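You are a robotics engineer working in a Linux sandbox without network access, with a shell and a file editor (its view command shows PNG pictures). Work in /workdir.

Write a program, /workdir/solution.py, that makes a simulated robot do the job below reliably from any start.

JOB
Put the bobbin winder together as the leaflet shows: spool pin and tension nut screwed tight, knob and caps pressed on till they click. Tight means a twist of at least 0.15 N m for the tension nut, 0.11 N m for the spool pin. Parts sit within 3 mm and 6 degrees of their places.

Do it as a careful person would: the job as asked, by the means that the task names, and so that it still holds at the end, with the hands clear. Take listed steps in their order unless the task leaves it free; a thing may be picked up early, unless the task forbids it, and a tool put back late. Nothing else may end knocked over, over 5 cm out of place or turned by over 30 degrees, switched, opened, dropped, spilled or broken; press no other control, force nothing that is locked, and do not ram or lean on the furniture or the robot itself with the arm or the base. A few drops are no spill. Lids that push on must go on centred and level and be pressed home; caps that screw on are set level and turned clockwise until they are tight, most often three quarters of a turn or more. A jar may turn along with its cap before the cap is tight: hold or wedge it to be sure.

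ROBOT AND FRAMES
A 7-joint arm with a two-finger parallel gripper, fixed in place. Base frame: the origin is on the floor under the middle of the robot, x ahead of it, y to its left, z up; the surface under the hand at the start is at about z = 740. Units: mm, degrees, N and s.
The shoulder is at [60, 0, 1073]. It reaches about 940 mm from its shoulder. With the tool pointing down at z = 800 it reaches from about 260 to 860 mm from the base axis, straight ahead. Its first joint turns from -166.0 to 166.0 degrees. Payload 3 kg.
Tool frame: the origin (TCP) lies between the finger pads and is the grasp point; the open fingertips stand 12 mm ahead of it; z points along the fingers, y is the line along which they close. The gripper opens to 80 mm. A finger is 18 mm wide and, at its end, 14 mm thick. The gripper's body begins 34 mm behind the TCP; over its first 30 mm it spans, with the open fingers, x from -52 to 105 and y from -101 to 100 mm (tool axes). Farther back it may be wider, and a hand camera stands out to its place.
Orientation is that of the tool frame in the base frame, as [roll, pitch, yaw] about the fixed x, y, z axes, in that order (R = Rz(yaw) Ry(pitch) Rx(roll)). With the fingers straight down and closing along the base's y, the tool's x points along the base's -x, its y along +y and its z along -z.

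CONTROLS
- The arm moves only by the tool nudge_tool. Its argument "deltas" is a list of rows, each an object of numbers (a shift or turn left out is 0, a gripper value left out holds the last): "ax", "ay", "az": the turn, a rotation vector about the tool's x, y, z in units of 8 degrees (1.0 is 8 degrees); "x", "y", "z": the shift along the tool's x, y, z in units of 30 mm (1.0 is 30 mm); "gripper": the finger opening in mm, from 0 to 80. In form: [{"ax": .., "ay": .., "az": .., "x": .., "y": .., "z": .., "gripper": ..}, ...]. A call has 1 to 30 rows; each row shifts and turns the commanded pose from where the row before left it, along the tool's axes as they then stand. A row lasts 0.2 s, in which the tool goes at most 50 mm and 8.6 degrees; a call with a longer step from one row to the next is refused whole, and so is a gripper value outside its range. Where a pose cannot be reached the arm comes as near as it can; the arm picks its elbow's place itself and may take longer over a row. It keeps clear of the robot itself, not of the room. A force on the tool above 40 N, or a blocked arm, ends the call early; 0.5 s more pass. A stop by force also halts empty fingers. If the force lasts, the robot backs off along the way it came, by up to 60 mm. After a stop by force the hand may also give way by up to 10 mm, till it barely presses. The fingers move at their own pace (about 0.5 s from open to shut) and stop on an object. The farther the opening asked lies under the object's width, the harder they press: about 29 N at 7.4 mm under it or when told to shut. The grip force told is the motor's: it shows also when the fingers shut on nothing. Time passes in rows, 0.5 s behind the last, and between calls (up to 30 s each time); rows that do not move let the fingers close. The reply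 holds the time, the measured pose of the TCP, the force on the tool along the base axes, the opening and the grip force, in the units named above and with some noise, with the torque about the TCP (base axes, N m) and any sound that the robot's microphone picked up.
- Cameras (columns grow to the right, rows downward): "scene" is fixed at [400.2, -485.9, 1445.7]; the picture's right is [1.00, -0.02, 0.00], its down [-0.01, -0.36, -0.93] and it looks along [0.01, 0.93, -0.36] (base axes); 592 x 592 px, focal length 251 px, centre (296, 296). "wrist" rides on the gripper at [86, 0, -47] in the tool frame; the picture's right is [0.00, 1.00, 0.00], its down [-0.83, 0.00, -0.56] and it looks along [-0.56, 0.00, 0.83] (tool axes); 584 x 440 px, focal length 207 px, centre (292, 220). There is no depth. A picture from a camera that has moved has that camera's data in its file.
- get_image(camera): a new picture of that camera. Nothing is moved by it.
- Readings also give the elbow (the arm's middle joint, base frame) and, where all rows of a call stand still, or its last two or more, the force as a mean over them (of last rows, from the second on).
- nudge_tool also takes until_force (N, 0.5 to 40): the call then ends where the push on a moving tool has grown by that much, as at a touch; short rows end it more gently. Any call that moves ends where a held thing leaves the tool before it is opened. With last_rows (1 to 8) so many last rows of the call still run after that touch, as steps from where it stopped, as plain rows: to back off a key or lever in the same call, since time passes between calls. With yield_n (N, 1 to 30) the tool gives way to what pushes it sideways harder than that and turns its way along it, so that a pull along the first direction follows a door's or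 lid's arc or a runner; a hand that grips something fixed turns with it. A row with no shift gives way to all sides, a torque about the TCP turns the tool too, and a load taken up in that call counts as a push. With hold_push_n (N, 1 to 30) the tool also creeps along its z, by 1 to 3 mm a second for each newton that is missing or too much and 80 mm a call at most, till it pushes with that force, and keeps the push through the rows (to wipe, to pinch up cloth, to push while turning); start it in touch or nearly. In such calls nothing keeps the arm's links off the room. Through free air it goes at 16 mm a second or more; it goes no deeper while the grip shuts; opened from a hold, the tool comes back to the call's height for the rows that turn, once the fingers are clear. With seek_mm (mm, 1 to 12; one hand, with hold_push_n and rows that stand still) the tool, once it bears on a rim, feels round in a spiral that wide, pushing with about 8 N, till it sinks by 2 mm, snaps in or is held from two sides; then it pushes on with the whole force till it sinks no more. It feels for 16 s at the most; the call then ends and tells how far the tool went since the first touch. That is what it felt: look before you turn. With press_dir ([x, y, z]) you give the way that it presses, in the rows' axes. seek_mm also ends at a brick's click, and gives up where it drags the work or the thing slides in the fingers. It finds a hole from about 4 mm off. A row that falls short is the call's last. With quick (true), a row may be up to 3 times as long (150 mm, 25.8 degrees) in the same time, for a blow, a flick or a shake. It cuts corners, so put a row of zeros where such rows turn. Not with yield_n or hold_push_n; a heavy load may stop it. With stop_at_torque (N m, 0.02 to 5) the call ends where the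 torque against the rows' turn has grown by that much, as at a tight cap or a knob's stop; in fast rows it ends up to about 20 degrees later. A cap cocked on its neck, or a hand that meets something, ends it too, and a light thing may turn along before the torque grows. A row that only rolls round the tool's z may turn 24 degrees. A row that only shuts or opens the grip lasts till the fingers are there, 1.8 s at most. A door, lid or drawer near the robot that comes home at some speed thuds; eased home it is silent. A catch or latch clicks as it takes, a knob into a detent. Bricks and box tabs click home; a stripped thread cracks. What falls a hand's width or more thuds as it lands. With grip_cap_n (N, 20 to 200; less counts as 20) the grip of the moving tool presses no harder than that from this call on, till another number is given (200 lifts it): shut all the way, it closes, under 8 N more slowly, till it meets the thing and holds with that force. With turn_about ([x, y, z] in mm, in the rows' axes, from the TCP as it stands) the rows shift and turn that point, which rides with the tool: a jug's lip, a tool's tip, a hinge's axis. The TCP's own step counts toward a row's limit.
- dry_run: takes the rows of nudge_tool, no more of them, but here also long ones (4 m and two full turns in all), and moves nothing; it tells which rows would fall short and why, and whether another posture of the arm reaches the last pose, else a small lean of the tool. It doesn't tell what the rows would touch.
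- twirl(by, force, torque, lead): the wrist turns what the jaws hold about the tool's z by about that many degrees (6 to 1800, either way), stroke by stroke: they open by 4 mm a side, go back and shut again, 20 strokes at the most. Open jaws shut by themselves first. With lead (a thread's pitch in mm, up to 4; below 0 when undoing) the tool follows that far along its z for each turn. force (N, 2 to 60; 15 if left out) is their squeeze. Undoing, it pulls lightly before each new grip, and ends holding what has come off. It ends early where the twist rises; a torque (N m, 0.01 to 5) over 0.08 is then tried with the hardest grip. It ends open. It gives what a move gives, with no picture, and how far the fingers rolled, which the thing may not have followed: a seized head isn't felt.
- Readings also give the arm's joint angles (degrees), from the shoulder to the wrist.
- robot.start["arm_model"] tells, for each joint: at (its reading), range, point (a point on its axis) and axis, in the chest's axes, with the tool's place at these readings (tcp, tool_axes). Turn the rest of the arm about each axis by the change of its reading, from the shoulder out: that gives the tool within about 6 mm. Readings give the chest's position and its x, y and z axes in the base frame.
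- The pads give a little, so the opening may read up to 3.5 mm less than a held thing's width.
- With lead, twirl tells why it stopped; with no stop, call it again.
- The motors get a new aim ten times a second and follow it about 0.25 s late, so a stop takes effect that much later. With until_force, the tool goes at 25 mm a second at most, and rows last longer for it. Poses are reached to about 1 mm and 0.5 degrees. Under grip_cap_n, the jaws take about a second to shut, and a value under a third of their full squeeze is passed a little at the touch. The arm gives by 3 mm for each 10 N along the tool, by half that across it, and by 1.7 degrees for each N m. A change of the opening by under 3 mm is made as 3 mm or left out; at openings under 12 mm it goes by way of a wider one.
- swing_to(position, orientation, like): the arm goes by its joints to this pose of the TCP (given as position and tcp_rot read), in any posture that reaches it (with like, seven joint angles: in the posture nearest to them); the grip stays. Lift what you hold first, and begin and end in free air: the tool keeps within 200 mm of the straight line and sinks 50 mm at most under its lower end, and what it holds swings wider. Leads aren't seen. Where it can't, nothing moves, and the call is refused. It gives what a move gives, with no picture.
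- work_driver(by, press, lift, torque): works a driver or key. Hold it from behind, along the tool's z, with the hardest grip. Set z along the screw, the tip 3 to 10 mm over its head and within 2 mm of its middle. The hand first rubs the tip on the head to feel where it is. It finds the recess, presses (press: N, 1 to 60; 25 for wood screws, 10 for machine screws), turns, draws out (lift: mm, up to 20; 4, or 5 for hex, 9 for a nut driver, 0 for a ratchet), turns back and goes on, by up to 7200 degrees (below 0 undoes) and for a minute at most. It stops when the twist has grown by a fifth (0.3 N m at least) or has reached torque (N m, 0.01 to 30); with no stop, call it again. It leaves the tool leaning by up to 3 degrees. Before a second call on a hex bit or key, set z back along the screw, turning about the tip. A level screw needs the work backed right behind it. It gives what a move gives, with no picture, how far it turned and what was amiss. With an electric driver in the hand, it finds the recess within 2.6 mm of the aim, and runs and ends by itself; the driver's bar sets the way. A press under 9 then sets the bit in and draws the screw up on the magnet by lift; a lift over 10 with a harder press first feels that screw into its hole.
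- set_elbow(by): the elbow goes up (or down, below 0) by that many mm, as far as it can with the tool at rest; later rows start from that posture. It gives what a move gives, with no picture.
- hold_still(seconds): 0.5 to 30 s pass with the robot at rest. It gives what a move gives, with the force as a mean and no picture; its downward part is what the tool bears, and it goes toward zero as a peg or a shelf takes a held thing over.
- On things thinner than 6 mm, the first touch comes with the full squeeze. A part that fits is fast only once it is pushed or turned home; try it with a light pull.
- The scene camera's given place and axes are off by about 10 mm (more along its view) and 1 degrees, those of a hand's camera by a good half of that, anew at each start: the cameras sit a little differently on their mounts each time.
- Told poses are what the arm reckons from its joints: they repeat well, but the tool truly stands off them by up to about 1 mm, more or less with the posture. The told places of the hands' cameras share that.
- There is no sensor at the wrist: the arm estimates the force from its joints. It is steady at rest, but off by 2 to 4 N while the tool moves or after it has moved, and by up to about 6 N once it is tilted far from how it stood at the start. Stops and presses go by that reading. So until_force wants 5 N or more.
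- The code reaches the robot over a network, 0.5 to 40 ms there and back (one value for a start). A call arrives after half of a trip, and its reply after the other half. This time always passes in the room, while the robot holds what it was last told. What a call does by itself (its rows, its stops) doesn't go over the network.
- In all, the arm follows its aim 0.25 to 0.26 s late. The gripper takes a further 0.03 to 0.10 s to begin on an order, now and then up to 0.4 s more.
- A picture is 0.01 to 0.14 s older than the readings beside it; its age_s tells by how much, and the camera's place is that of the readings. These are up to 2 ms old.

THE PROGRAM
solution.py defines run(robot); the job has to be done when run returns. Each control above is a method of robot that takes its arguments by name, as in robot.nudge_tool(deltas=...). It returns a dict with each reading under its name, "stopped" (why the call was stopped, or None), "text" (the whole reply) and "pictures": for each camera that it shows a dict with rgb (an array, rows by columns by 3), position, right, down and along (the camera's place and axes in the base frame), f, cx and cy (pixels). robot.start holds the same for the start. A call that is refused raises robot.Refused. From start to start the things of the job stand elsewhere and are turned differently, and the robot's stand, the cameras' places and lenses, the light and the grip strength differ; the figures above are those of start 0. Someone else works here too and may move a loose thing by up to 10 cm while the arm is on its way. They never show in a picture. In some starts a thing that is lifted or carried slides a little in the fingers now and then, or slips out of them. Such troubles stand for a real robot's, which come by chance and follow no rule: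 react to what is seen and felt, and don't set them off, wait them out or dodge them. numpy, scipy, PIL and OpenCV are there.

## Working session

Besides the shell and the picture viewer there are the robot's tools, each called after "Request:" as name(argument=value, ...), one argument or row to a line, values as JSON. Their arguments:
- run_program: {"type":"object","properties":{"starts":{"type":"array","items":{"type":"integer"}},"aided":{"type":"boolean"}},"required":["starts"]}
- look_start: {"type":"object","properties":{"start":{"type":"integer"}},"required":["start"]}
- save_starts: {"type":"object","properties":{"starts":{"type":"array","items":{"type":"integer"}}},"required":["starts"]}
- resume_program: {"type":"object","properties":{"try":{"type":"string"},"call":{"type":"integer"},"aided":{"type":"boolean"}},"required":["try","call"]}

Start 0 reads:
clock: 0.0
position: [65.6, 508.9, 1035.2]
tcp_rot: [179.9, 0.0, 180.0]
contact_force: [0.0, 0.0, 0.0]
wrist_torque: [0.0, 0.0, 0.0]
width: 80.1
gripper_force: 0.1
joint angles: [74.1, -4.4, 15.1, 129.2, 1.4, 55.0, 88.3]
elbow: [54.0, 58.9, 1394.1]
chest position: [-0.1, 0.0, 1073.1]
chest axes: [[1.0, 0.0, 0.0], [0.0, 1.0, 0.0], [0.0, 0.0, 1.0]]
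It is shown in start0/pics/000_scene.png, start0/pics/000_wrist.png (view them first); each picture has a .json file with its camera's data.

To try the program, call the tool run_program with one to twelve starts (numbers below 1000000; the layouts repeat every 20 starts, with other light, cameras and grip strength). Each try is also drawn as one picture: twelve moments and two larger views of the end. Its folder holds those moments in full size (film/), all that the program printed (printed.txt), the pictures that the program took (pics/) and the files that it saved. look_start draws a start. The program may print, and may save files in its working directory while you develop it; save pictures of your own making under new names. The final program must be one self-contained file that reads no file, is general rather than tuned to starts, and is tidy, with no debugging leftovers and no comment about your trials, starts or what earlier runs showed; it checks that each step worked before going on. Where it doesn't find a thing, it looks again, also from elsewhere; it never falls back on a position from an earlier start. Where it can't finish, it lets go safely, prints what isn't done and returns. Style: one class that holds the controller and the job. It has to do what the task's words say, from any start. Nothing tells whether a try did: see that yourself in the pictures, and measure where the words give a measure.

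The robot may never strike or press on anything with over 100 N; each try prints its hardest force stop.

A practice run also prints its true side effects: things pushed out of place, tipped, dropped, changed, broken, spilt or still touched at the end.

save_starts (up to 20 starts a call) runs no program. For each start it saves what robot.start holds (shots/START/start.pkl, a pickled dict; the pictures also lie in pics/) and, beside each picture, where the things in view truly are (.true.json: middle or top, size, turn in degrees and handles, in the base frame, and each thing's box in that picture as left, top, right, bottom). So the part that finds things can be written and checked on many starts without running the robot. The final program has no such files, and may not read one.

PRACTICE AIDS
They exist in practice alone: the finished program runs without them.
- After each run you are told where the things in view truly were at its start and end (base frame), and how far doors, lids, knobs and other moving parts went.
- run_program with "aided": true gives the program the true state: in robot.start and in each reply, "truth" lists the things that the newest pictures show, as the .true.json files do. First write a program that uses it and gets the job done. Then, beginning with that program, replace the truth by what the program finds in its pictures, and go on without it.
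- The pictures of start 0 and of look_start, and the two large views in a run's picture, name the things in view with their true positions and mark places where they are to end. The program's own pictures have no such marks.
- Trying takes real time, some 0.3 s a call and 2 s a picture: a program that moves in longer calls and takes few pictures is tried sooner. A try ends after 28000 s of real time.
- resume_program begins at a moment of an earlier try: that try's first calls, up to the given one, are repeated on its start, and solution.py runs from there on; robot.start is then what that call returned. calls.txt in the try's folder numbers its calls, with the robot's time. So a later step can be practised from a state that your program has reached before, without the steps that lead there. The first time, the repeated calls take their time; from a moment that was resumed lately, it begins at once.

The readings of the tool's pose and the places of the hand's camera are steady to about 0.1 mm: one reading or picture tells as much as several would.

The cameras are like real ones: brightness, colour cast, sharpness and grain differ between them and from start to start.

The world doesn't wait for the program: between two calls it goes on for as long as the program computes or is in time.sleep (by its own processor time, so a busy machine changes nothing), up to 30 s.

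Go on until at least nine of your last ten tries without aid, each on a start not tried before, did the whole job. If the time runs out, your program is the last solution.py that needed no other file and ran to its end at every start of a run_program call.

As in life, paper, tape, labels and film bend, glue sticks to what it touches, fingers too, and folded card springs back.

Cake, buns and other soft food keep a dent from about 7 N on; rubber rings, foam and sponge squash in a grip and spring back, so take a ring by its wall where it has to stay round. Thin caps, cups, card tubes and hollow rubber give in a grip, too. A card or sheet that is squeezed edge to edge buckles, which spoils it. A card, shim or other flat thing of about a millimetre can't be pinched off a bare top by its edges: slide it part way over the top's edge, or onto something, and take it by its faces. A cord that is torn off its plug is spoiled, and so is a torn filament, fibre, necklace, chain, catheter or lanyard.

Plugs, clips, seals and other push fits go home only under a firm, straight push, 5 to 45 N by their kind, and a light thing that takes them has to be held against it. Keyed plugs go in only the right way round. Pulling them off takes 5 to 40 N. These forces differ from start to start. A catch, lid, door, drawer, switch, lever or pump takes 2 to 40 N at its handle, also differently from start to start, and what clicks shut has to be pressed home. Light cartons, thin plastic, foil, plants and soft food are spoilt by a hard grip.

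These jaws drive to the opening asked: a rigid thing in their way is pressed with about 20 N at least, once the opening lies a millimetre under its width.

```bash
cd /workdir; ls -laR . | head -50; cat start0/pics/*.json; nproc; free -g; python3 -c "import sys; print(sys.version)"; pip list 2>/dev/null
```

```text
.:
total 16
drwxr-xr-x  4 agent agent 4096 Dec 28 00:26 .
drwxr-xr-x 22 root  root  4096 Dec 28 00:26 ..
drwxr-xr-x  2 agent agent 4096 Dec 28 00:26 pics
drwxr-xr-x  3 agent agent 4096 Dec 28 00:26 start0

./pics:
total 8
drwxr-xr-x 2 agent agent 4096 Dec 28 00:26 .
drwxr-xr-x 4 agent agent 4096 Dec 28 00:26 ..

./start0:
total 12
drwxr-xr-x 3 agent agent 4096 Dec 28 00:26 .
drwxr-xr-x 4 agent agent 4096 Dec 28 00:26 ..
drwxr-xr-x 2 agent agent 4096 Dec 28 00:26 pics

./start0/pics:
total 856
drwxr-xr-x 2 agent agent   4096 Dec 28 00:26 .
drwxr-xr-x 3 agent agent   4096 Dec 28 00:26 ..
-rw-r--r-- 1 agent agent    194 Jan  1  1970 000_scene.json
-rw-r--r-- 1 agent agent 426957 Jan  1  1970 000_scene.png
-rw-r--r-- 1 agent agent    193 Jan  1  1970 000_wrist.json
-rw-r--r-- 1 agent agent 429877 Jan  1  1970 000_wrist.png
{"position": [400.2, -485.9, 1445.7], "right": [0.9999, -0.0152, 0.0], "down": [-0.0054, -0.357, -0.9341], "along": [0.0142, 0.934, -0.357], "f": 250.7, "cx": 296.0, "cy": 296.0, "age_s": 0.024}{"position": [-20.0, 508.3, 1081.4], "right": [0.0001, 1.0, 0.0008], "down": [0.8275, -0.0006, 0.5615], "along": [0.5615, 0.0006, -0.8275], "f": 206.9, "cx": 292.0, "cy": 220.0, "age_s": 0.049}2
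               total        used        free      shared  buff/cache   available
Mem:               3           0           3           0           0           3
Swap:              0           0           0
3.13.15 (main, Aug  5 2026, 12:25:43) [GCC 15.3.0]
```

View /workdir/start0/pics/000_scene.png

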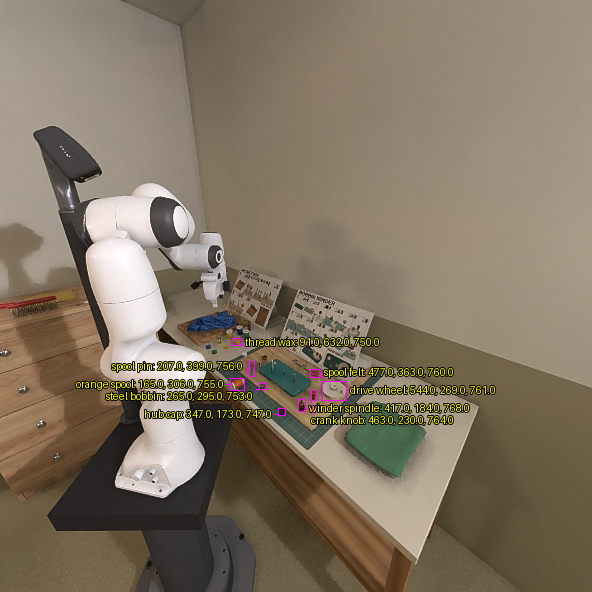

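View /workdir/start0/pics/000_wrist.png

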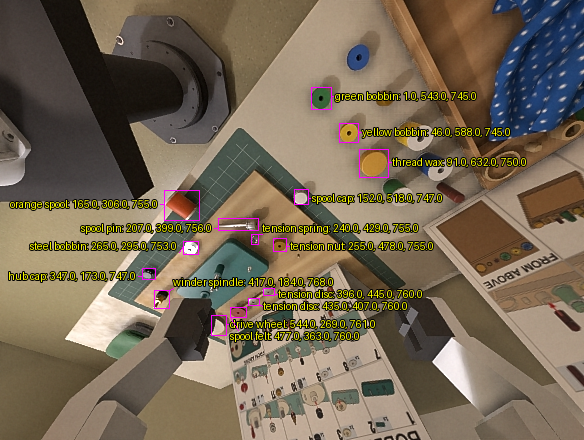

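Request:
save_starts(
  starts=[0,1,2,3,4,5,6,7,8,9,10,11,12,13,14,15,16,17,18,19],
)

```text
shots/0: start.pkl, pics/000_scene.true.json, pics/000_wrist.true.json
shots/1: start.pkl, pics/000_scene.true.json, pics/000_wrist.true.json
shots/2: start.pkl, pics/000_scene.true.json, pics/000_wrist.true.json
shots/3: start.pkl, pics/000_scene.true.json, pics/000_wrist.true.json
shots/4: start.pkl, pics/000_scene.true.json, pics/000_wrist.true.json
shots/5: start.pkl, pics/000_scene.true.json, pics/000_wrist.true.json
shots/6: start.pkl, pics/000_scene.true.json, pics/000_wrist.true.json
shots/7: start.pkl, pics/000_scene.true.json, pics/000_wrist.true.json
shots/8: start.pkl, pics/000_scene.true.json, pics/000_wrist.true.json
shots/9: start.pkl, pics/000_scene.true.json, pics/000_wrist.true.json
shots/10: start.pkl, pics/000_scene.true.json, pics/000_wrist.true.json
shots/11: start.pkl, pics/000_scene.true.json, pics/000_wrist.true.json
shots/12: start.pkl, pics/000_scene.true.json, pics/000_wrist.true.json
shots/13: start.pkl, pics/000_scene.true.json, pics/000_wrist.true.json
shots/14: start.pkl, pics/000_scene.true.json, pics/000_wrist.true.json
shots/15: start.pkl, pics/000_scene.true.json, pics/000_wrist.true.json
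shots/16: start.pkl, pics/000_scene.true.json, pics/000_wrist.true.json
shots/17: start.pkl, pics/000_scene.true.json, pics/000_wrist.true.json
shots/18: start.pkl, pics/000_scene.true.json, pics/000_wrist.true.json
shots/19: start.pkl, pics/000_scene.true.json, pics/000_wrist.true.json
```

```bash
cd /workdir; python3 -c "
import numpy, scipy, PIL, cv2
print(numpy.__version__, scipy.__version__, PIL.__version__, cv2.__version__)"; python3 -c "import matplotlib" ; python3 -c "import sklearn"; python3 -c "import torch"; which gcc g++ cc; ls -R shots | head -30
```

```text
2.3.5 1.16.1 12.3.0 4.12.0
shots:
0
1
10
11
12
13
14
15
16
17
18
19
2
3
4
5
6
7
8
9

shots/0:
pics
start.pkl

shots/0/pics:
000_scene.json
000_scene.png
000_scene.true.jsonTraceback (most recent call last):
  File "<string>", line 1, in <module>
    import matplotlib
ModuleNotFoundError: No module named 'matplotlib'
Traceback (most recent call last):
  File "<string>", line 1, in <module>
    import sklearn
ModuleNotFoundError: No module named 'sklearn'
Traceback (most recent call last):
  File "<string>", line 1, in <module>
    import torch
ModuleNotFoundError: No module named 'torch'
which: no gcc in (/usr/local/sbin:/usr/local/bin:/usr/sbin:/usr/bin:/sbin:/bin)
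which: no g++ in (/usr/local/sbin:/usr/local/bin:/usr/sbin:/usr/bin:/sbin:/bin)
which: no cc in (/usr/local/sbin:/usr/local/bin:/usr/sbin:/usr/bin:/sbin:/bin)
```

```bash
cd /workdir; cat shots/0/pics/000_scene.true.json; echo; echo; cat shots/0/pics/000_wrist.true.json; echo; python3 -c "
import pickle
d=pickle.load(open('shots/0/start.pkl','rb'))
for k,v in d.items():
    if k=='pictures':
        for c,p in v.items():
            print(c,{kk:(vv.shape if hasattr(vv,'shape') and kk=='rgb' else vv) for kk,vv in p.items()})
    else: print(k,repr(v))
"
```

```text
{"time_s": 0.0, "things": [{"name": "drive wheel", "centre": [544.0, 269.0, 761.0], "size": [90.0, 90.0, 26.0], "yaw": -45.0, "tilt": 0, "foot_top_z": [748.0, 774.0], "box": [322, 381, 346, 400]}, {"name": "winder spindle", "centre": [417.0, 184.0, 768.0], "size": [24.0, 24.0, 40.0], "yaw": -45.0, "tilt": 0, "foot_top_z": [748.0, 788.0], "box": [298, 399, 305, 411]}, {"name": "steel bobbin", "centre": [265.0, 295.0, 753.0], "size": [25.0, 25.0, 11.0], "yaw": 166.0, "tilt": 0, "foot_top_z": [748.0, 759.0], "box": [259, 383, 266, 389]}, {"name": "tension disc", "centre": [396.0, 445.0, 760.0], "size": [26.0, 26.0, 4.0], "yaw": -45.0, "tilt": 0, "foot_top_z": [758.0, 761.0]}, {"name": "tension disc", "centre": [435.0, 407.0, 760.0], "size": [26.0, 26.0, 4.0], "yaw": -45.0, "tilt": 0, "foot_top_z": [758.0, 761.0]}, {"name": "tension spring", "centre": [240.0, 429.0, 755.0], "size": [13.0, 13.0, 15.0], "yaw": -136.0, "tilt": 0, "foot_top_z": [748.0, 763.0]}, {"name": "spool felt", "centre": [477.0, 363.0, 760.0], "size": [40.0, 40.0, 5.0], "yaw": -45.0, "tilt": 0, "foot_top_z": [758.0, 763.0], "box": [310, 369, 320, 377]}, {"name": "orange spool", "centre": [165.0, 306.0, 755.0], "size": [32.0, 32.0, 45.0], "yaw":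 -47.0, "tilt": 90, "foot_top_z": [734.0, 776.0], "box": [230, 378, 244, 390]}, {"name": "hub cap", "centre": [347.0, 173.0, 747.0], "size": [22.0, 22.0, 14.0], "yaw": -78.0, "tilt": 0, "foot_top_z": [740.0, 754.0], "box": [278, 408, 285, 415]}, {"name": "crank knob", "centre": [463.0, 230.0, 764.0], "size": [19.0, 19.0, 33.0], "yaw": 135.0, "tilt": 0, "foot_top_z": [748.0, 781.0], "box": [311, 390, 316, 400]}, {"name": "tension nut", "centre": [255.0, 478.0, 755.0], "size": [26.0, 26.0, 14.0], "yaw": -111.0, "tilt": 0, "foot_top_z": [748.0, 762.0]}, {"name": "spool pin", "centre": [207.0, 399.0, 756.0], "size": [22.0, 22.0, 76.0], "yaw": -138.0, "tilt": 98, "foot_top_z": [738.0, 774.0], "box": [249, 361, 254, 376]}, {"name": "spool cap", "centre": [152.0, 518.0, 747.0], "size": [24.0, 24.0, 14.0], "yaw": 56.0, "tilt": 0, "foot_top_z": [740.0, 754.0]}, {"name": "green bobbin", "centre": [1.0, 543.0, 745.0], "size": [25.0, 25.0, 11.0], "yaw": 135.0, "tilt": 0, "foot_top_z": [740.0, 751.0]}, {"name": "yellow bobbin", "centre": [46.0, 588.0, 745.0], "size": [25.0, 25.0, 11.0], "yaw": 135.0, "tilt": 0, "foot_top_z": [740.0, 751.0]}, {"name": "thread wax", "centre": [91.0, 632.0, 750.0], "size": [40.0, 40.0, 20.0], "yaw": 135.0, "tilt": 0, "foot_top_z": [740.0, 760.0], "box": [232, 338, 241, 345]}]}

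{"time_s": 0.0, "things": [{"name": "drive wheel", "centre": [544.0, 269.0, 761.0], "size": [90.0, 90.0, 26.0], "yaw": -45.0, "tilt": 0, "foot_top_z": [748.0, 774.0], "box": [211, 315, 226, 335]}, {"name": "winder spindle", "centre": [417.0, 184.0, 768.0], "size": [24.0, 24.0, 40.0], "yaw": -45.0, "tilt": 0, "foot_top_z": [748.0, 788.0], "box": [154, 290, 169, 308]}, {"name": "steel bobbin", "centre": [265.0, 295.0, 753.0], "size": [25.0, 25.0, 11.0], "yaw": 166.0, "tilt": 0, "foot_top_z": [748.0, 759.0], "box": [183, 241, 198, 254]}, {"name": "tension disc", "centre": [396.0, 445.0, 760.0], "size": [26.0, 26.0, 4.0], "yaw": -45.0, "tilt": 0, "foot_top_z": [758.0, 761.0], "box": [263, 288, 274, 295]}, {"name": "tension disc", "centre": [435.0, 407.0, 760.0], "size": [26.0, 26.0, 4.0], "yaw": -45.0, "tilt": 0, "foot_top_z": [758.0, 761.0], "box": [248, 298, 259, 305]}, {"name": "tension spring", "centre": [240.0, 429.0, 755.0], "size": [13.0, 13.0, 15.0], "yaw": -136.0, "tilt": 0, "foot_top_z": [748.0, 763.0], "box": [251, 234, 258, 244]}, {"name": "spool felt", "centre": [477.0, 363.0, 760.0], "size": [40.0, 40.0, 5.0], "yaw": -45.0, "tilt": 0, "foot_top_z": [758.0, 763.0], "box": [230, 307, 246, 317]}, {"name": "orange spool", "centre": [165.0, 306.0, 755.0], "size": [32.0, 32.0, 45.0], "yaw": -47.0, "tilt": 90, "foot_top_z": [734.0, 776.0], "box": [164, 190, 199, 220]}, {"name": "hub cap", "centre": [347.0, 173.0, 747.0], "size": [22.0, 22.0, 14.0], "yaw": -78.0, "tilt": 0, "foot_top_z": [740.0, 754.0], "box": [142, 268, 155, 279]}, {"name": "crank knob", "centre": [463.0, 230.0, 764.0], "size": [19.0, 19.0, 33.0], "yaw": 135.0, "tilt": 0, "foot_top_z": [748.0, 781.0]}, {"name": "tension nut", "centre": [255.0, 478.0, 755.0], "size": [26.0, 26.0, 14.0], "yaw": -111.0,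 "tilt": 0, "foot_top_z": [748.0, 762.0], "box": [273, 238, 286, 251]}, {"name": "spool pin", "centre": [207.0, 399.0, 756.0], "size": [22.0, 22.0, 76.0], "yaw": -138.0, "tilt": 98, "foot_top_z": [738.0, 774.0], "box": [218, 218, 258, 230]}, {"name": "spool cap", "centre": [152.0, 518.0, 747.0], "size": [24.0, 24.0, 14.0], "yaw": 56.0, "tilt": 0, "foot_top_z": [740.0, 754.0], "box": [294, 189, 308, 204]}, {"name": "green bobbin", "centre": [1.0, 543.0, 745.0], "size": [25.0, 25.0, 11.0], "yaw": 135.0, "tilt": 0, "foot_top_z": [740.0, 751.0], "box": [311, 87, 331, 109]}, {"name": "yellow bobbin", "centre": [46.0, 588.0, 745.0], "size": [25.0, 25.0, 11.0], "yaw": 135.0, "tilt": 0, "foot_top_z": [740.0, 751.0], "box": [339, 123, 358, 142]}, {"name": "thread wax", "centre": [91.0, 632.0, 750.0], "size": [40.0, 40.0, 20.0], "yaw": 135.0, "tilt": 0, "foot_top_z": [740.0, 760.0], "box": [359, 149, 388, 177]}]}
stopped None
text 'clock: 0.0\nposition: [65.6, 508.9, 1035.2]\ntcp_rot: [179.9, 0.0, 180.0]\ncontact_force: [0.0, 0.0, 0.0]\nwrist_torque: [0.0, 0.0, 0.0]\nwidth: 80.1\ngripper_force: 0.1\njoint angles: [74.1, -4.4, 15.1, 129.2, 1.4, 55.0, 88.3]\nelbow: [54.0, 58.9, 1394.1]\nchest position: [-0.1, 0.0, 1073.1]\nchest axes: [[1.0, 0.0, 0.0], [0.0, 1.0, 0.0], [0.0, 0.0, 1.0]]'
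clock 0.0
position [65.6, 508.9, 1035.2]
tcp_rot [179.9, 0.0, 180.0]
contact_force [0.0, 0.0, 0.0]
wrist_torque [0.0, 0.0, 0.0]
width 80.1
gripper_force 0.1
joint angles [74.1, -4.4, 15.1, 129.2, 1.4, 55.0, 88.3]
elbow [54.0, 58.9, 1394.1]
chest position [-0.1, 0.0, 1073.1]
chest axes [[1.0, 0.0, 0.0], [0.0, 1.0, 0.0], [0.0, 0.0, 1.0]]
scene {'position': array([ 400.2, -485.9, 1445.7]), 'right': array([ 0.9999, -0.0152,  0.    ]), 'down': array([-0.0054, -0.357 , -0.9341]), 'along': array([ 0.0142,  0.934 , -0.357 ]), 'f': 250.7, 'cx': 296.0, 'cy': 296.0, 'age_s': 0.024, 'rgb': (592, 592, 3)}
wrist {'position': array([ -20. ,  508.3, 1081.4]), 'right': array([1.e-04, 1.e+00, 8.e-04]), 'down': array([ 8.275e-01, -6.000e-04,  5.615e-01]), 'along': array([ 5.615e-01,  6.000e-04, -8.275e-01]), 'f': 206.9, 'cx': 292.0, 'cy': 220.0, 'age_s': 0.049, 'rgb': (440, 584, 3)}
arm_model {'at': [74.1, -4.42, 15.07, 129.18, 1.37, 55.04, 88.34], 'range': [[-164.0, 164.0], [-99.0, 99.0], [-164.0, 164.0], [6.0, 174.0], [-164.0, 164.0], [-33.0, 179.0], [-209.0, 119.0]], 'point': [[60.0, 0.0, 0.0], [60.0, 0.0, 0.0], [53.3, -23.4, 315.1], [54.5, 58.8, 321.2], [63.0, 420.9, 169.1], [63.0, 420.9, 169.1], [65.6, 508.9, 62.2]], 'axis': [[0.0, 0.0, 1.0], [-0.9617, 0.274, 0.0], [-0.0211, -0.0741, 0.997], [-0.9997, 0.0152, -0.0201], [0.024, 0.8198, -0.5722], [-0.9996, 0.0289, -0.0004], [0.0004, 0.001, -1.0]], 'slides': [False, False, False, False, False, False, False], 'tcp': [65.6, 509.0, -37.8], 'tool_axes': [[-1.0, -0.0001, -0.0004], [-0.0001, 1.0, 0.001], [0.0004, 0.001, -1.0]]}
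```

```bash
cd /workdir; mkdir -p v; python3 -c "
from PIL import Image
ims=[Image.open(f'shots/{i}/pics/000_wrist.png') for i in range(20)]
W,H=ims[0].size
for k in range(0,20,6):
    M=Image.new('RGB',(W*3,H*2))
    for j,im in enumerate(ims[k:k+6]): M.paste(im,((j%3)*W,(j//3)*H))
    M.save(f'v/w{k}.png')
ims=[Image.open(f'shots/{i}/pics/000_scene.png') for i in range(20)]
W,H=ims[0].size
for k in range(0,20,6):
    M=Image.new('RGB',(W*3,H*2))
    for j,im in enumerate(ims[k:k+6]): M.paste(im,((j%3)*W,(j//3)*H))
    M.save(f'v/s{k}.png')
"
```

```text
(no output)
```

View /workdir/v/w0.png

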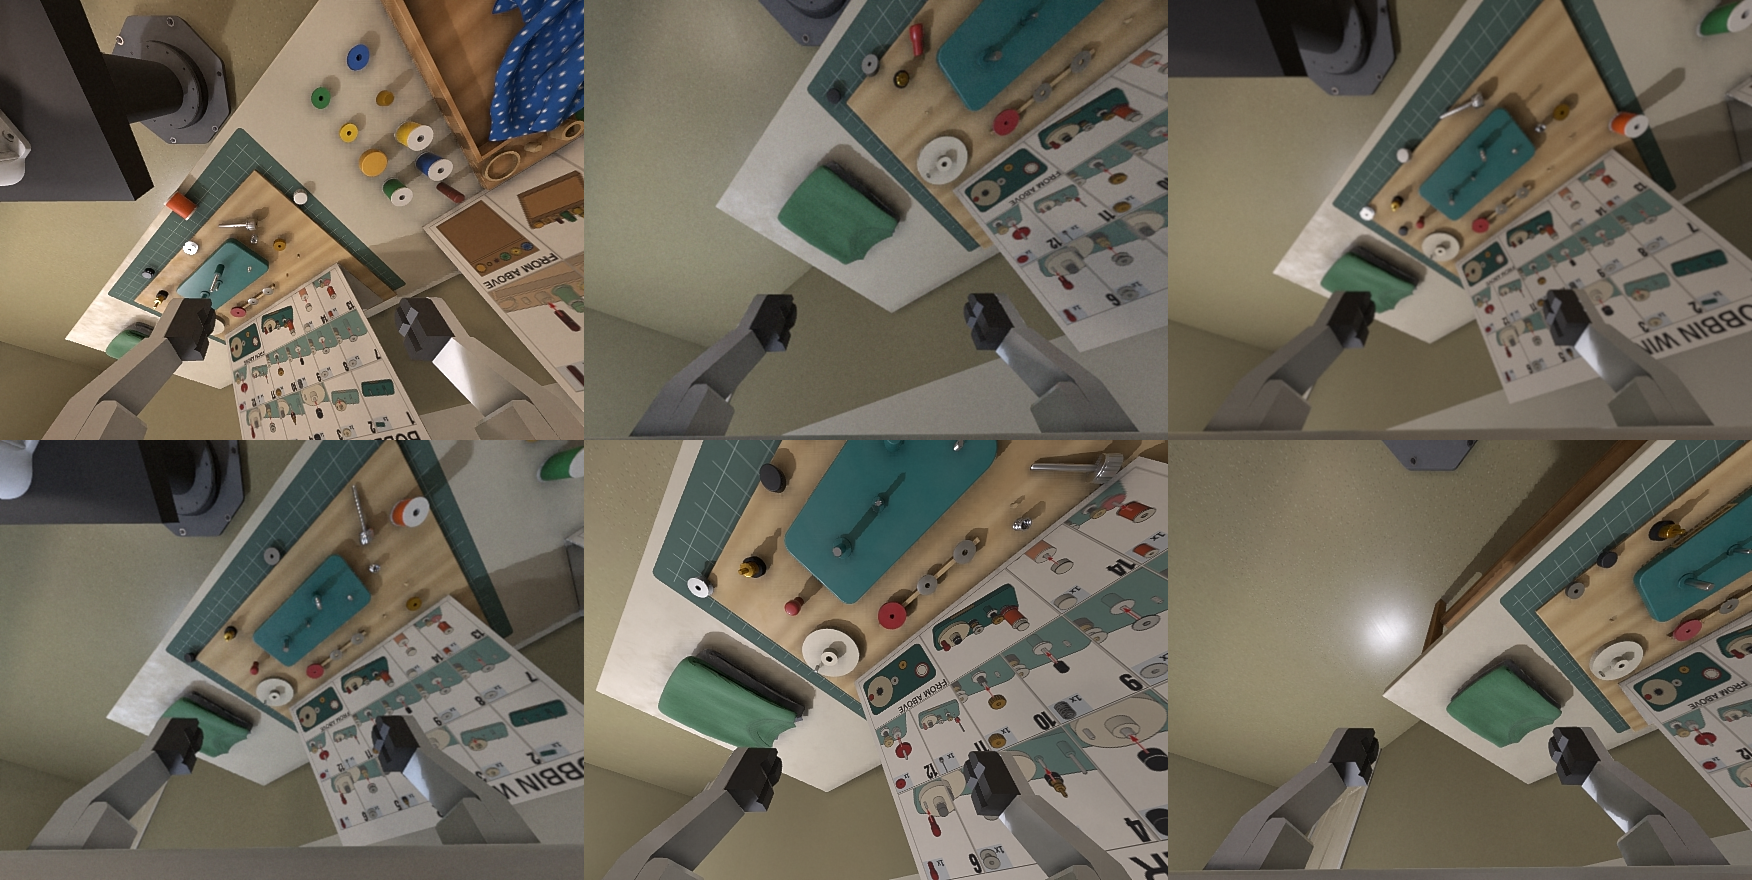

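View /workdir/v/s0.png

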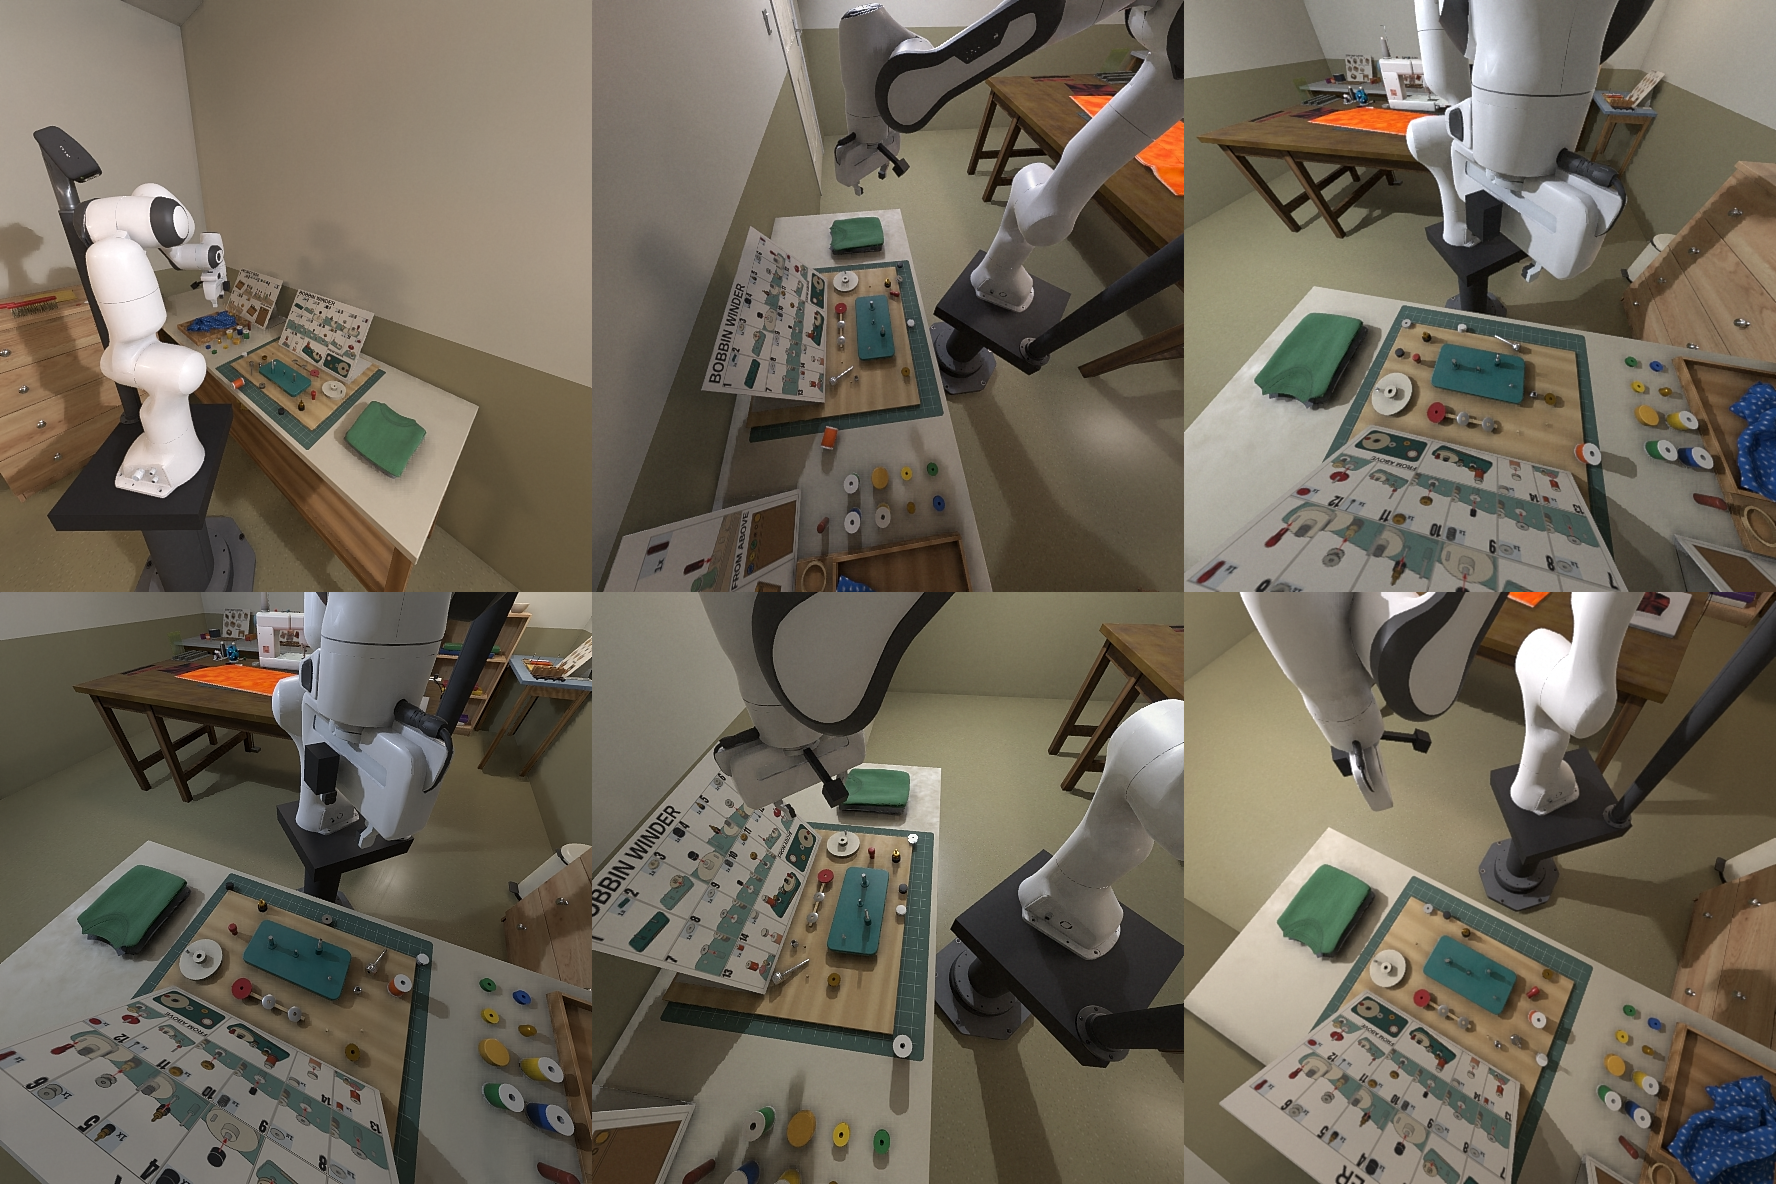

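View /workdir/v/s6.png

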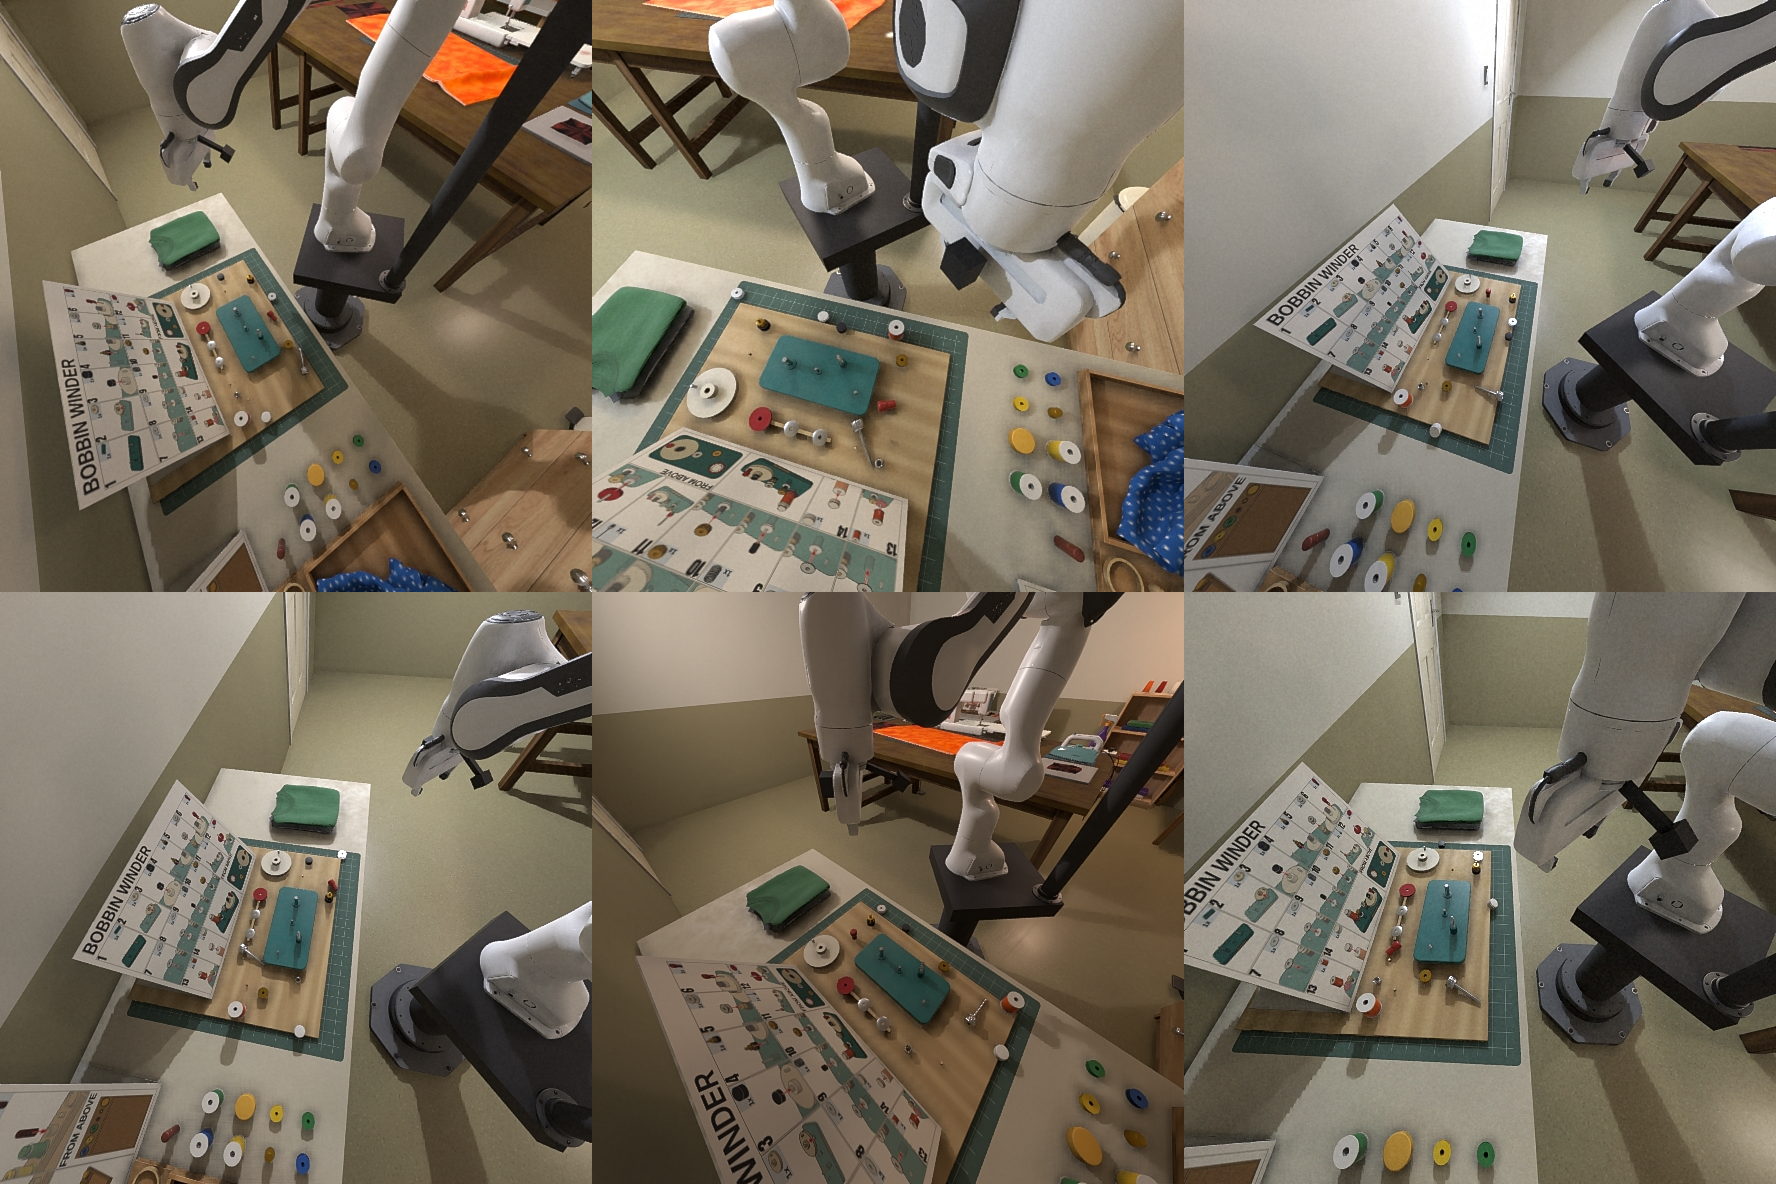

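```bash
cd /workdir; cat > tab.py <<'E'
import json,pickle,numpy as np
names={}
for i in range(20):
    d=pickle.load(open(f'shots/{i}/start.pkl','rb'))
    w=d['pictures']['wrist']; s=d['pictures']['scene']
    from scipy.spatial.transform import Rotation as R
    Rt=R.from_euler('xyz',d['tcp_rot'],degrees=True).as_matrix()
    print(i,d['position'],d['tcp_rot'],'cam',np.round(Rt.T@(w['position']-d['position']),0),np.round(Rt.T@w['along'],2),w['f'],w['rgb'].shape,'| scene',s['position'],s['f'],s['rgb'].shape, 'sh',d['arm_model']['point'][0],d['chest position'])
    T={}
    for c in('scene','wrist'):
        for t in json.load(open(f'shots/{i}/pics/000_{c}.true.json'))['things']:
            T[(t['name'],tuple(t['centre']))]=t
    for t in T.values(): names.setdefault(t['name'],[]).append((i,t))
for n,l in names.items():
    print(n,l[0][1]['size'],len(l))
    if n in('green bobbin','yellow bobbin','thread wax'): continue
    print('   ','; '.join(f"{i}:{int(t['centre'][0])},{int(t['centre'][1])},{int(t['centre'][2])} t{t['tilt']}" for i,t in l))
E
python3 tab.py
```

```text
0 [65.6, 508.9, 1035.2] [179.9, 0.0, 180.0] cam [ 86.  -1. -46.] [-0.56 -0.    0.83] 206.9 (440, 584, 3) | scene [ 400.2 -485.9 1445.7] 250.7 (592, 592, 3) sh [60.0, 0.0, 0.0] [-0.1, 0.0, 1073.1]
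1 [434.8, 215.7, 1091.8] [179.9, 0.0, 179.9] cam [ 86.   0. -46.] [-0.56  0.    0.83] 206.9 (440, 584, 3) | scene [  55.   643.5 1437.9] 231.0 (592, 592, 3) sh [60.0, 0.0, 0.0] [-0.1, 0.1, 1073.0]
2 [252.5, 490.8, 1096.0] [179.9, 0.0, 179.9] cam [ 86.  -0. -46.] [-0.56 -0.    0.83] 206.9 (440, 584, 3) | scene [ 394.8  642.5 1279. ] 203.9 (592, 592, 3) sh [60.0, 0.0, 0.0] [0.0, 0.0, 1072.9]
3 [234.9, 413.6, 1081.0] [180.0, 0.0, -180.0] cam [ 88.   0. -46.] [-0.56 -0.    0.83] 206.9 (440, 584, 3) | scene [ 396.6  641.4 1279.2] 237.3 (592, 592, 3) sh [60.0, 0.0, 0.0] [-0.1, -0.0, 1073.0]
4 [414.7, 376.0, 1001.3] [180.0, 0.0, -180.0] cam [ 85.   0. -46.] [-0.56 -0.    0.83] 206.9 (440, 584, 3) | scene [  56.3  495.2 1278.3] 252.0 (592, 592, 3) sh [60.0, 0.0, 0.0] [-0.1, -0.1, 1073.1]
5 [473.2, 106.5, 1039.9] [-180.0, 0.0, -180.0] cam [ 86.   0. -46.] [-0.56  0.    0.83] 206.9 (440, 584, 3) | scene [ 398.5  495.4 1436.3] 254.5 (592, 592, 3) sh [60.0, 0.0, 0.0] [0.0, 0.0, 1073.2]
6 [429.7, 137.1, 1014.8] [180.0, -0.1, -179.9] cam [ 86.   0. -46.] [-0.56 -0.    0.83] 206.9 (440, 584, 3) | scene [  51.5  643.  1437.3] 242.7 (592, 592, 3) sh [60.0, 0.0, 0.0] [0.0, -0.1, 1072.8]
7 [40.5, 555.1, 1007.0] [180.0, 0.0, -180.0] cam [ 85.  -0. -46.] [-0.56 -0.    0.83] 206.9 (440, 584, 3) | scene [ 216.3  643.8 1277.4] 253.4 (592, 592, 3) sh [60.0, 0.0, 0.0] [-0.0, -0.0, 1073.2]
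8 [405.0, 83.0, 1056.5] [-180.0, -0.2, 179.8] cam [ 86.  -0. -46.] [-0.56 -0.    0.83] 206.9 (440, 584, 3) | scene [  58.2  645.4 1279.3] 198.4 (592, 592, 3) sh [60.0, 0.0, 0.0] [-0.1, -0.2, 1073.0]
9 [483.7, -39.2, 996.4] [180.0, 0.0, -179.9] cam [ 86.   0. -46.] [-0.56  0.    0.83] 206.9 (440, 584, 3) | scene [ 226.1  495.9 1437.5] 272.3 (592, 592, 3) sh [60.0, 0.0, 0.0] [-0.0, -0.1, 1072.8]
10 [435.8, 212.4, 1060.4] [180.0, -0.1, 179.9] cam [ 86.   1. -47.] [-0.56 -0.    0.83] 206.9 (440, 584, 3) | scene [ 399.2  639.5 1280.4] 225.6 (592, 592, 3) sh [60.0, 0.0, 0.0] [0.0, -0.1, 1073.3]
11 [165.6, 390.5, 1056.0] [-179.9, 0.0, -179.8] cam [ 86.  -0. -46.] [-0.56 -0.    0.83] 206.9 (440, 584, 3) | scene [  57.1  643.6 1278.9] 262.9 (592, 592, 3) sh [60.0, 0.0, 0.0] [-0.0, 0.0, 1073.0]
12 [82.6, 395.9, 995.4] [180.0, 0.0, -180.0] cam [ 86.  -1. -46.] [-0.56 -0.    0.83] 206.9 (440, 584, 3) | scene [ 217.9  498.9 1276.3] 233.7 (592, 592, 3) sh [60.0, 0.0, 0.0] [-0.0, -0.1, 1072.9]
13 [554.6, 57.5, 1085.8] [-180.0, 0.0, 180.0] cam [ 86.   1. -46.] [-0.56 -0.    0.83] 206.9 (440, 584, 3) | scene [ 399.5  493.4 1437. ] 245.3 (592, 592, 3) sh [60.0, 0.0, 0.0] [-0.2, -0.0, 1072.9]
14 [360.3, 427.3, 1076.6] [179.9, 0.0, -179.9] cam [ 87.  -0. -46.] [-0.56  0.    0.83] 206.9 (440, 584, 3) | scene [  59.9  645.9 1280.6] 282.3 (592, 592, 3) sh [60.0, 0.0, 0.0] [-0.1, 0.0, 1073.1]
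15 [386.0, 339.9, 1031.6] [179.8, 0.1, -179.9] cam [ 87.  -0. -46.] [-0.56 -0.    0.83] 206.9 (440, 584, 3) | scene [ 225.6 -487.8 1284.2] 232.2 (592, 592, 3) sh [60.0, 0.0, 0.0] [-0.1, -0.1, 1072.7]
16 [465.1, 125.6, 1036.1] [179.9, 0.1, -179.9] cam [ 86.   1. -47.] [-0.56  0.    0.83] 206.9 (440, 584, 3) | scene [ 221.6 -488.4 1440.7] 290.5 (592, 592, 3) sh [60.0, 0.0, 0.0] [0.0, 0.0, 1072.8]
17 [308.4, 441.8, 992.6] [180.0, 0.0, 180.0] cam [ 86.  -1. -47.] [-0.56  0.    0.83] 206.9 (440, 584, 3) | scene [ 400.7 -639.9 1439.5] 261.8 (592, 592, 3) sh [60.0, 0.0, 0.0] [-0.1, 0.0, 1072.9]
18 [141.2, 438.4, 1029.1] [179.9, 0.1, 179.9] cam [ 86.  -1. -46.] [-0.56  0.    0.83] 206.9 (440, 584, 3) | scene [ 399.1 -485.1 1447.9] 223.2 (592, 592, 3) sh [60.0, 0.0, 0.0] [0.1, -0.1, 1073.0]
19 [410.5, 314.8, 1076.9] [-180.0, 0.0, -180.0] cam [ 86.  -0. -46.] [-0.56  0.    0.83] 206.9 (440, 584, 3) | scene [ 229.   496.3 1279.6] 273.0 (592, 592, 3) sh [60.0, 0.0, 0.0] [-0.0, -0.0, 1073.1]
drive wheel [90.0, 90.0, 26.0] 20
    0:544,269,761 t0; 1:474,339,761 t0; 2:509,445,761 t0; 3:509,375,761 t0; 4:509,304,761 t0; 5:615,410,761 t0; 6:438,375,761 t0; 7:474,410,761 t0; 8:509,445,761 t0; 9:651,304,761 t0; 10:544,339,761 t0; 11:544,410,761 t0; 12:509,304,761 t0; 13:509,304,761 t0; 14:509,304,761 t0; 15:615,339,761 t0; 16:525,-145,761 t0; 17:615,269,761 t0; 18:580,375,761 t0; 19:686,339,761 t0
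winder spindle [24.0, 24.0, 40.0] 20
    0:417,184,768 t0; 1:346,255,768 t0; 2:382,361,768 t0; 3:346,295,768 t0; 4:382,219,768 t0; 5:401,384,768 t0; 6:290,279,768 t0; 7:346,325,768 t0; 8:369,345,768 t0; 9:466,248,768 t0; 10:417,255,768 t0; 11:417,325,768 t0; 12:299,268,768 t0; 13:353,218,768 t0; 14:382,219,768 t0; 15:488,255,768 t0; 16:355,64,768 t0; 17:465,181,768 t0; 18:453,290,768 t0; 19:551,231,768 t0
steel bobbin [25.0, 25.0, 11.0] 20
    0:265,295,753 t0; 1:330,208,752 t34; 2:412,288,753 t0; 3:209,385,745 t0; 4:408,138,753 t0; 5:482,289,753 t0; 6:207,318,745 t0; 7:378,209,745 t0; 8:296,396,753 t0; 9:565,119,745 t0; 10:385,202,745 t0; 11:454,284,753 t0; 12:387,161,753 t0; 13:279,238,745 t0; 14:410,118,745 t0; 15:467,194,745 t0; 16:340,-154,753 t0; 17:480,122,750 t24; 18:324,337,745 t0; 19:599,151,745 t0
tension disc [26.0, 26.0, 4.0] 40
    0:396,445,760 t0; 0:435,407,760 t0; 1:325,516,760 t0; 1:364,477,760 t0; 2:361,622,760 t0; 2:400,583,760 t0; 3:361,552,760 t0; 3:400,513,760 t0; 4:361,481,760 t0; 4:400,442,760 t0; 5:467,587,760 t0; 5:506,548,760 t0; 6:290,552,760 t0; 6:329,513,760 t0; 7:325,587,760 t0; 7:364,548,760 t0; 8:361,622,760 t0; 8:400,583,760 t0; 9:502,481,760 t0; 9:541,442,760 t0; 10:396,516,760 t0; 10:435,477,760 t0; 11:396,587,760 t0; 11:435,548,760 t0; 12:361,481,760 t0; 12:400,442,760 t0; 13:361,481,760 t0; 13:400,442,760 t0; 14:361,481,760 t0; 14:400,442,760 t0; 15:467,516,760 t0; 15:506,477,760 t0; 16:545,85,760 t0; 16:545,30,760 t0; 17:467,445,760 t0; 17:506,407,760 t0; 18:431,552,760 t0; 18:470,513,760 t0; 19:537,516,760 t0; 19:576,477,760 t0
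tension spring [13.0, 13.0, 15.0] 15
    0:240,429,755 t0; 2:237,634,755 t0; 3:227,558,755 t0; 4:332,541,755 t0; 7:255,673,755 t0; 8:252,708,755 t0; 10:350,562,755 t0; 11:326,674,755 t0; 12:198,458,755 t0; 14:215,358,755 t0; 15:425,525,755 t0; 16:566,138,755 t0; 17:422,518,755 t0; 18:243,546,755 t0; 19:490,525,755 t0
spool felt [40.0, 40.0, 5.0] 20
    0:477,363,760 t0; 1:407,434,760 t0; 2:442,540,760 t0; 3:442,469,760 t0; 4:442,398,760 t0; 5:548,504,760 t0; 6:371,469,760 t0; 7:407,504,760 t0; 8:442,540,760 t0; 9:585,399,760 t0; 10:477,434,760 t0; 11:477,504,760 t0; 12:442,398,760 t0; 13:442,398,760 t0; 14:442,398,760 t0; 15:548,434,760 t0; 16:544,-31,760 t0; 17:548,363,760 t0; 18:513,469,760 t0; 19:619,434,760 t0
orange spool [32.0, 32.0, 45.0] 20
    0:165,306,755 t90; 1:170,719,755 t90; 2:229,772,770 t0; 3:151,584,770 t0; 4:44,475,762 t0; 5:299,629,770 t0; 6:180,667,770 t0; 7:107,487,762 t0; 8:241,750,770 t0; 9:356,594,770 t0; 10:120,499,770 t0; 11:288,706,770 t0; 12:193,323,766 t16; 13:127,452,770 t0; 14:214,585,770 t0; 15:395,303,770 t0; 16:526,309,762 t0; 17:156,450,762 t0; 18:156,469,755 t90; 19:436,295,762 t0
hub cap [22.0, 22.0, 14.0] 20
    0:347,173,747 t0; 1:369,147,747 t0; 2:460,361,755 t0; 3:409,193,751 t28; 4:296,266,755 t0; 5:437,322,755 t0; 6:389,290,755 t0; 7:203,418,755 t0; 8:260,436,755 t0; 9:601,219,755 t0; 10:318,277,747 t0; 11:568,329,747 t0; 12:333,187,747 t0; 13:494,185,747 t0; 14:231,302,751 t29; 15:526,147,747 t0; 16:328,-90,752 t35; 17:321,282,751 t30; 18:395,277,751 t26; 19:636,255,755 t0
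crank knob [19.0, 19.0, 33.0] 20
    0:463,230,764 t0; 1:300,274,757 t83; 2:428,407,764 t0; 3:428,336,764 t0; 4:428,265,764 t0; 5:285,575,757 t83; 6:188,385,757 t82; 7:197,602,757 t83; 8:428,407,764 t0; 9:492,214,757 t82; 10:463,301,764 t0; 11:365,613,757 t83; 12:428,265,764 t0; 13:313,266,757 t83; 14:428,265,764 t0; 15:534,301,764 t0; 16:440,-115,764 t0; 17:435,211,757 t83; 18:318,400,757 t83; 19:605,301,764 t0
tension nut [26.0, 26.0, 14.0] 20
    0:255,478,755 t0; 1:113,470,755 t0; 2:213,663,755 t0; 3:289,644,755 t0; 4:214,512,755 t0; 5:234,545,755 t0; 6:118,459,755 t0; 7:128,545,755 t0; 8:221,651,755 t0; 9:357,528,755 t0; 10:241,402,755 t0; 11:269,598,755 t0; 12:234,513,755 t0; 13:190,480,755 t0; 14:310,509,755 t0; 15:295,517,755 t0; 16:351,3,755 t0; 17:272,369,755 t0; 18:276,566,755 t0; 19:455,613,755 t0
spool pin [22.0, 22.0, 76.0] 20
    0:207,399,756 t98; 1:252,589,756 t98; 2:206,495,755 t99; 3:154,521,756 t98; 4:284,570,756 t98; 5:361,658,786 t0; 6:70,494,756 t98; 7:263,633,756 t98; 8:159,566,756 t98; 9:449,505,756 t98; 10:192,504,756 t98; 11:195,559,756 t98; 12:166,435,756 t98; 13:294,526,756 t98; 14:258,517,756 t98; 15:385,619,756 t98; 16:468,181,756 t98; 17:353,500,756 t98; 18:325,622,786 t0; 19:340,488,756 t98
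spool cap [24.0, 24.0, 14.0] 20
    0:152,518,747 t0; 1:192,329,747 t0; 2:285,390,752 t28; 3:57,555,747 t0; 4:252,308,755 t0; 5:317,713,755 t0; 6:127,651,755 t0; 7:226,371,747 t0; 8:149,709,752 t34; 9:243,503,755 t0; 10:172,579,755 t0; 11:307,371,753 t37; 12:231,593,755 t0; 13:255,281,753 t35; 14:185,541,755 t0; 15:283,648,747 t0; 16:416,275,755 t0; 17:295,517,755 t0; 18:252,670,753 t37; 19:393,649,755 t0
green bobbin [25.0, 25.0, 11.0] 4
yellow bobbin [25.0, 25.0, 11.0] 4
thread wax [40.0, 40.0, 20.0] 2
folded green t-shirt [189.0, 229.0, 21.0] 7
    1:604,138,771 t0; 5:746,209,771 t0; 6:569,173,771 t0; 8:640,244,771 t0; 9:781,103,771 t0; 10:675,138,771 t0; 13:640,103,771 t0
folded grey t-shirt [189.0, 229.0, 21.0] 7
    1:609,148,750 t0; 5:750,219,750 t0; 6:573,183,750 t0; 8:644,254,750 t0; 9:785,113,750 t0; 10:679,148,750 t0; 13:644,113,750 t0
winder base [220.0, 110.0, 82.0] 14
    1:279,414,789 t0; 2:315,520,789 t0; 3:315,449,789 t0; 4:315,378,789 t0; 6:244,449,789 t0; 10:350,414,789 t0; 11:350,484,789 t0; 12:315,378,789 t0; 14:315,378,789 t0; 15:421,414,789 t0; 16:440,45,789 t0; 17:421,343,789 t0; 18:385,449,789 t0; 19:491,414,789 t0
work board [490.0, 460.0, 18.0] 8
    2:403,608,749 t0; 3:403,537,749 t0; 4:403,467,749 t0; 14:403,467,749 t0; 15:509,502,749 t0; 16:565,45,749 t0; 17:509,431,749 t0; 19:580,502,749 t0
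winder leaflet [420.0, 193.0, 265.0] 8
    2:491,696,881 t0; 3:491,625,881 t0; 4:491,554,881 t0; 14:491,554,881 t0; 15:597,590,881 t0; 16:689,45,881 t0; 17:597,519,881 t0; 19:667,590,881 t0
```

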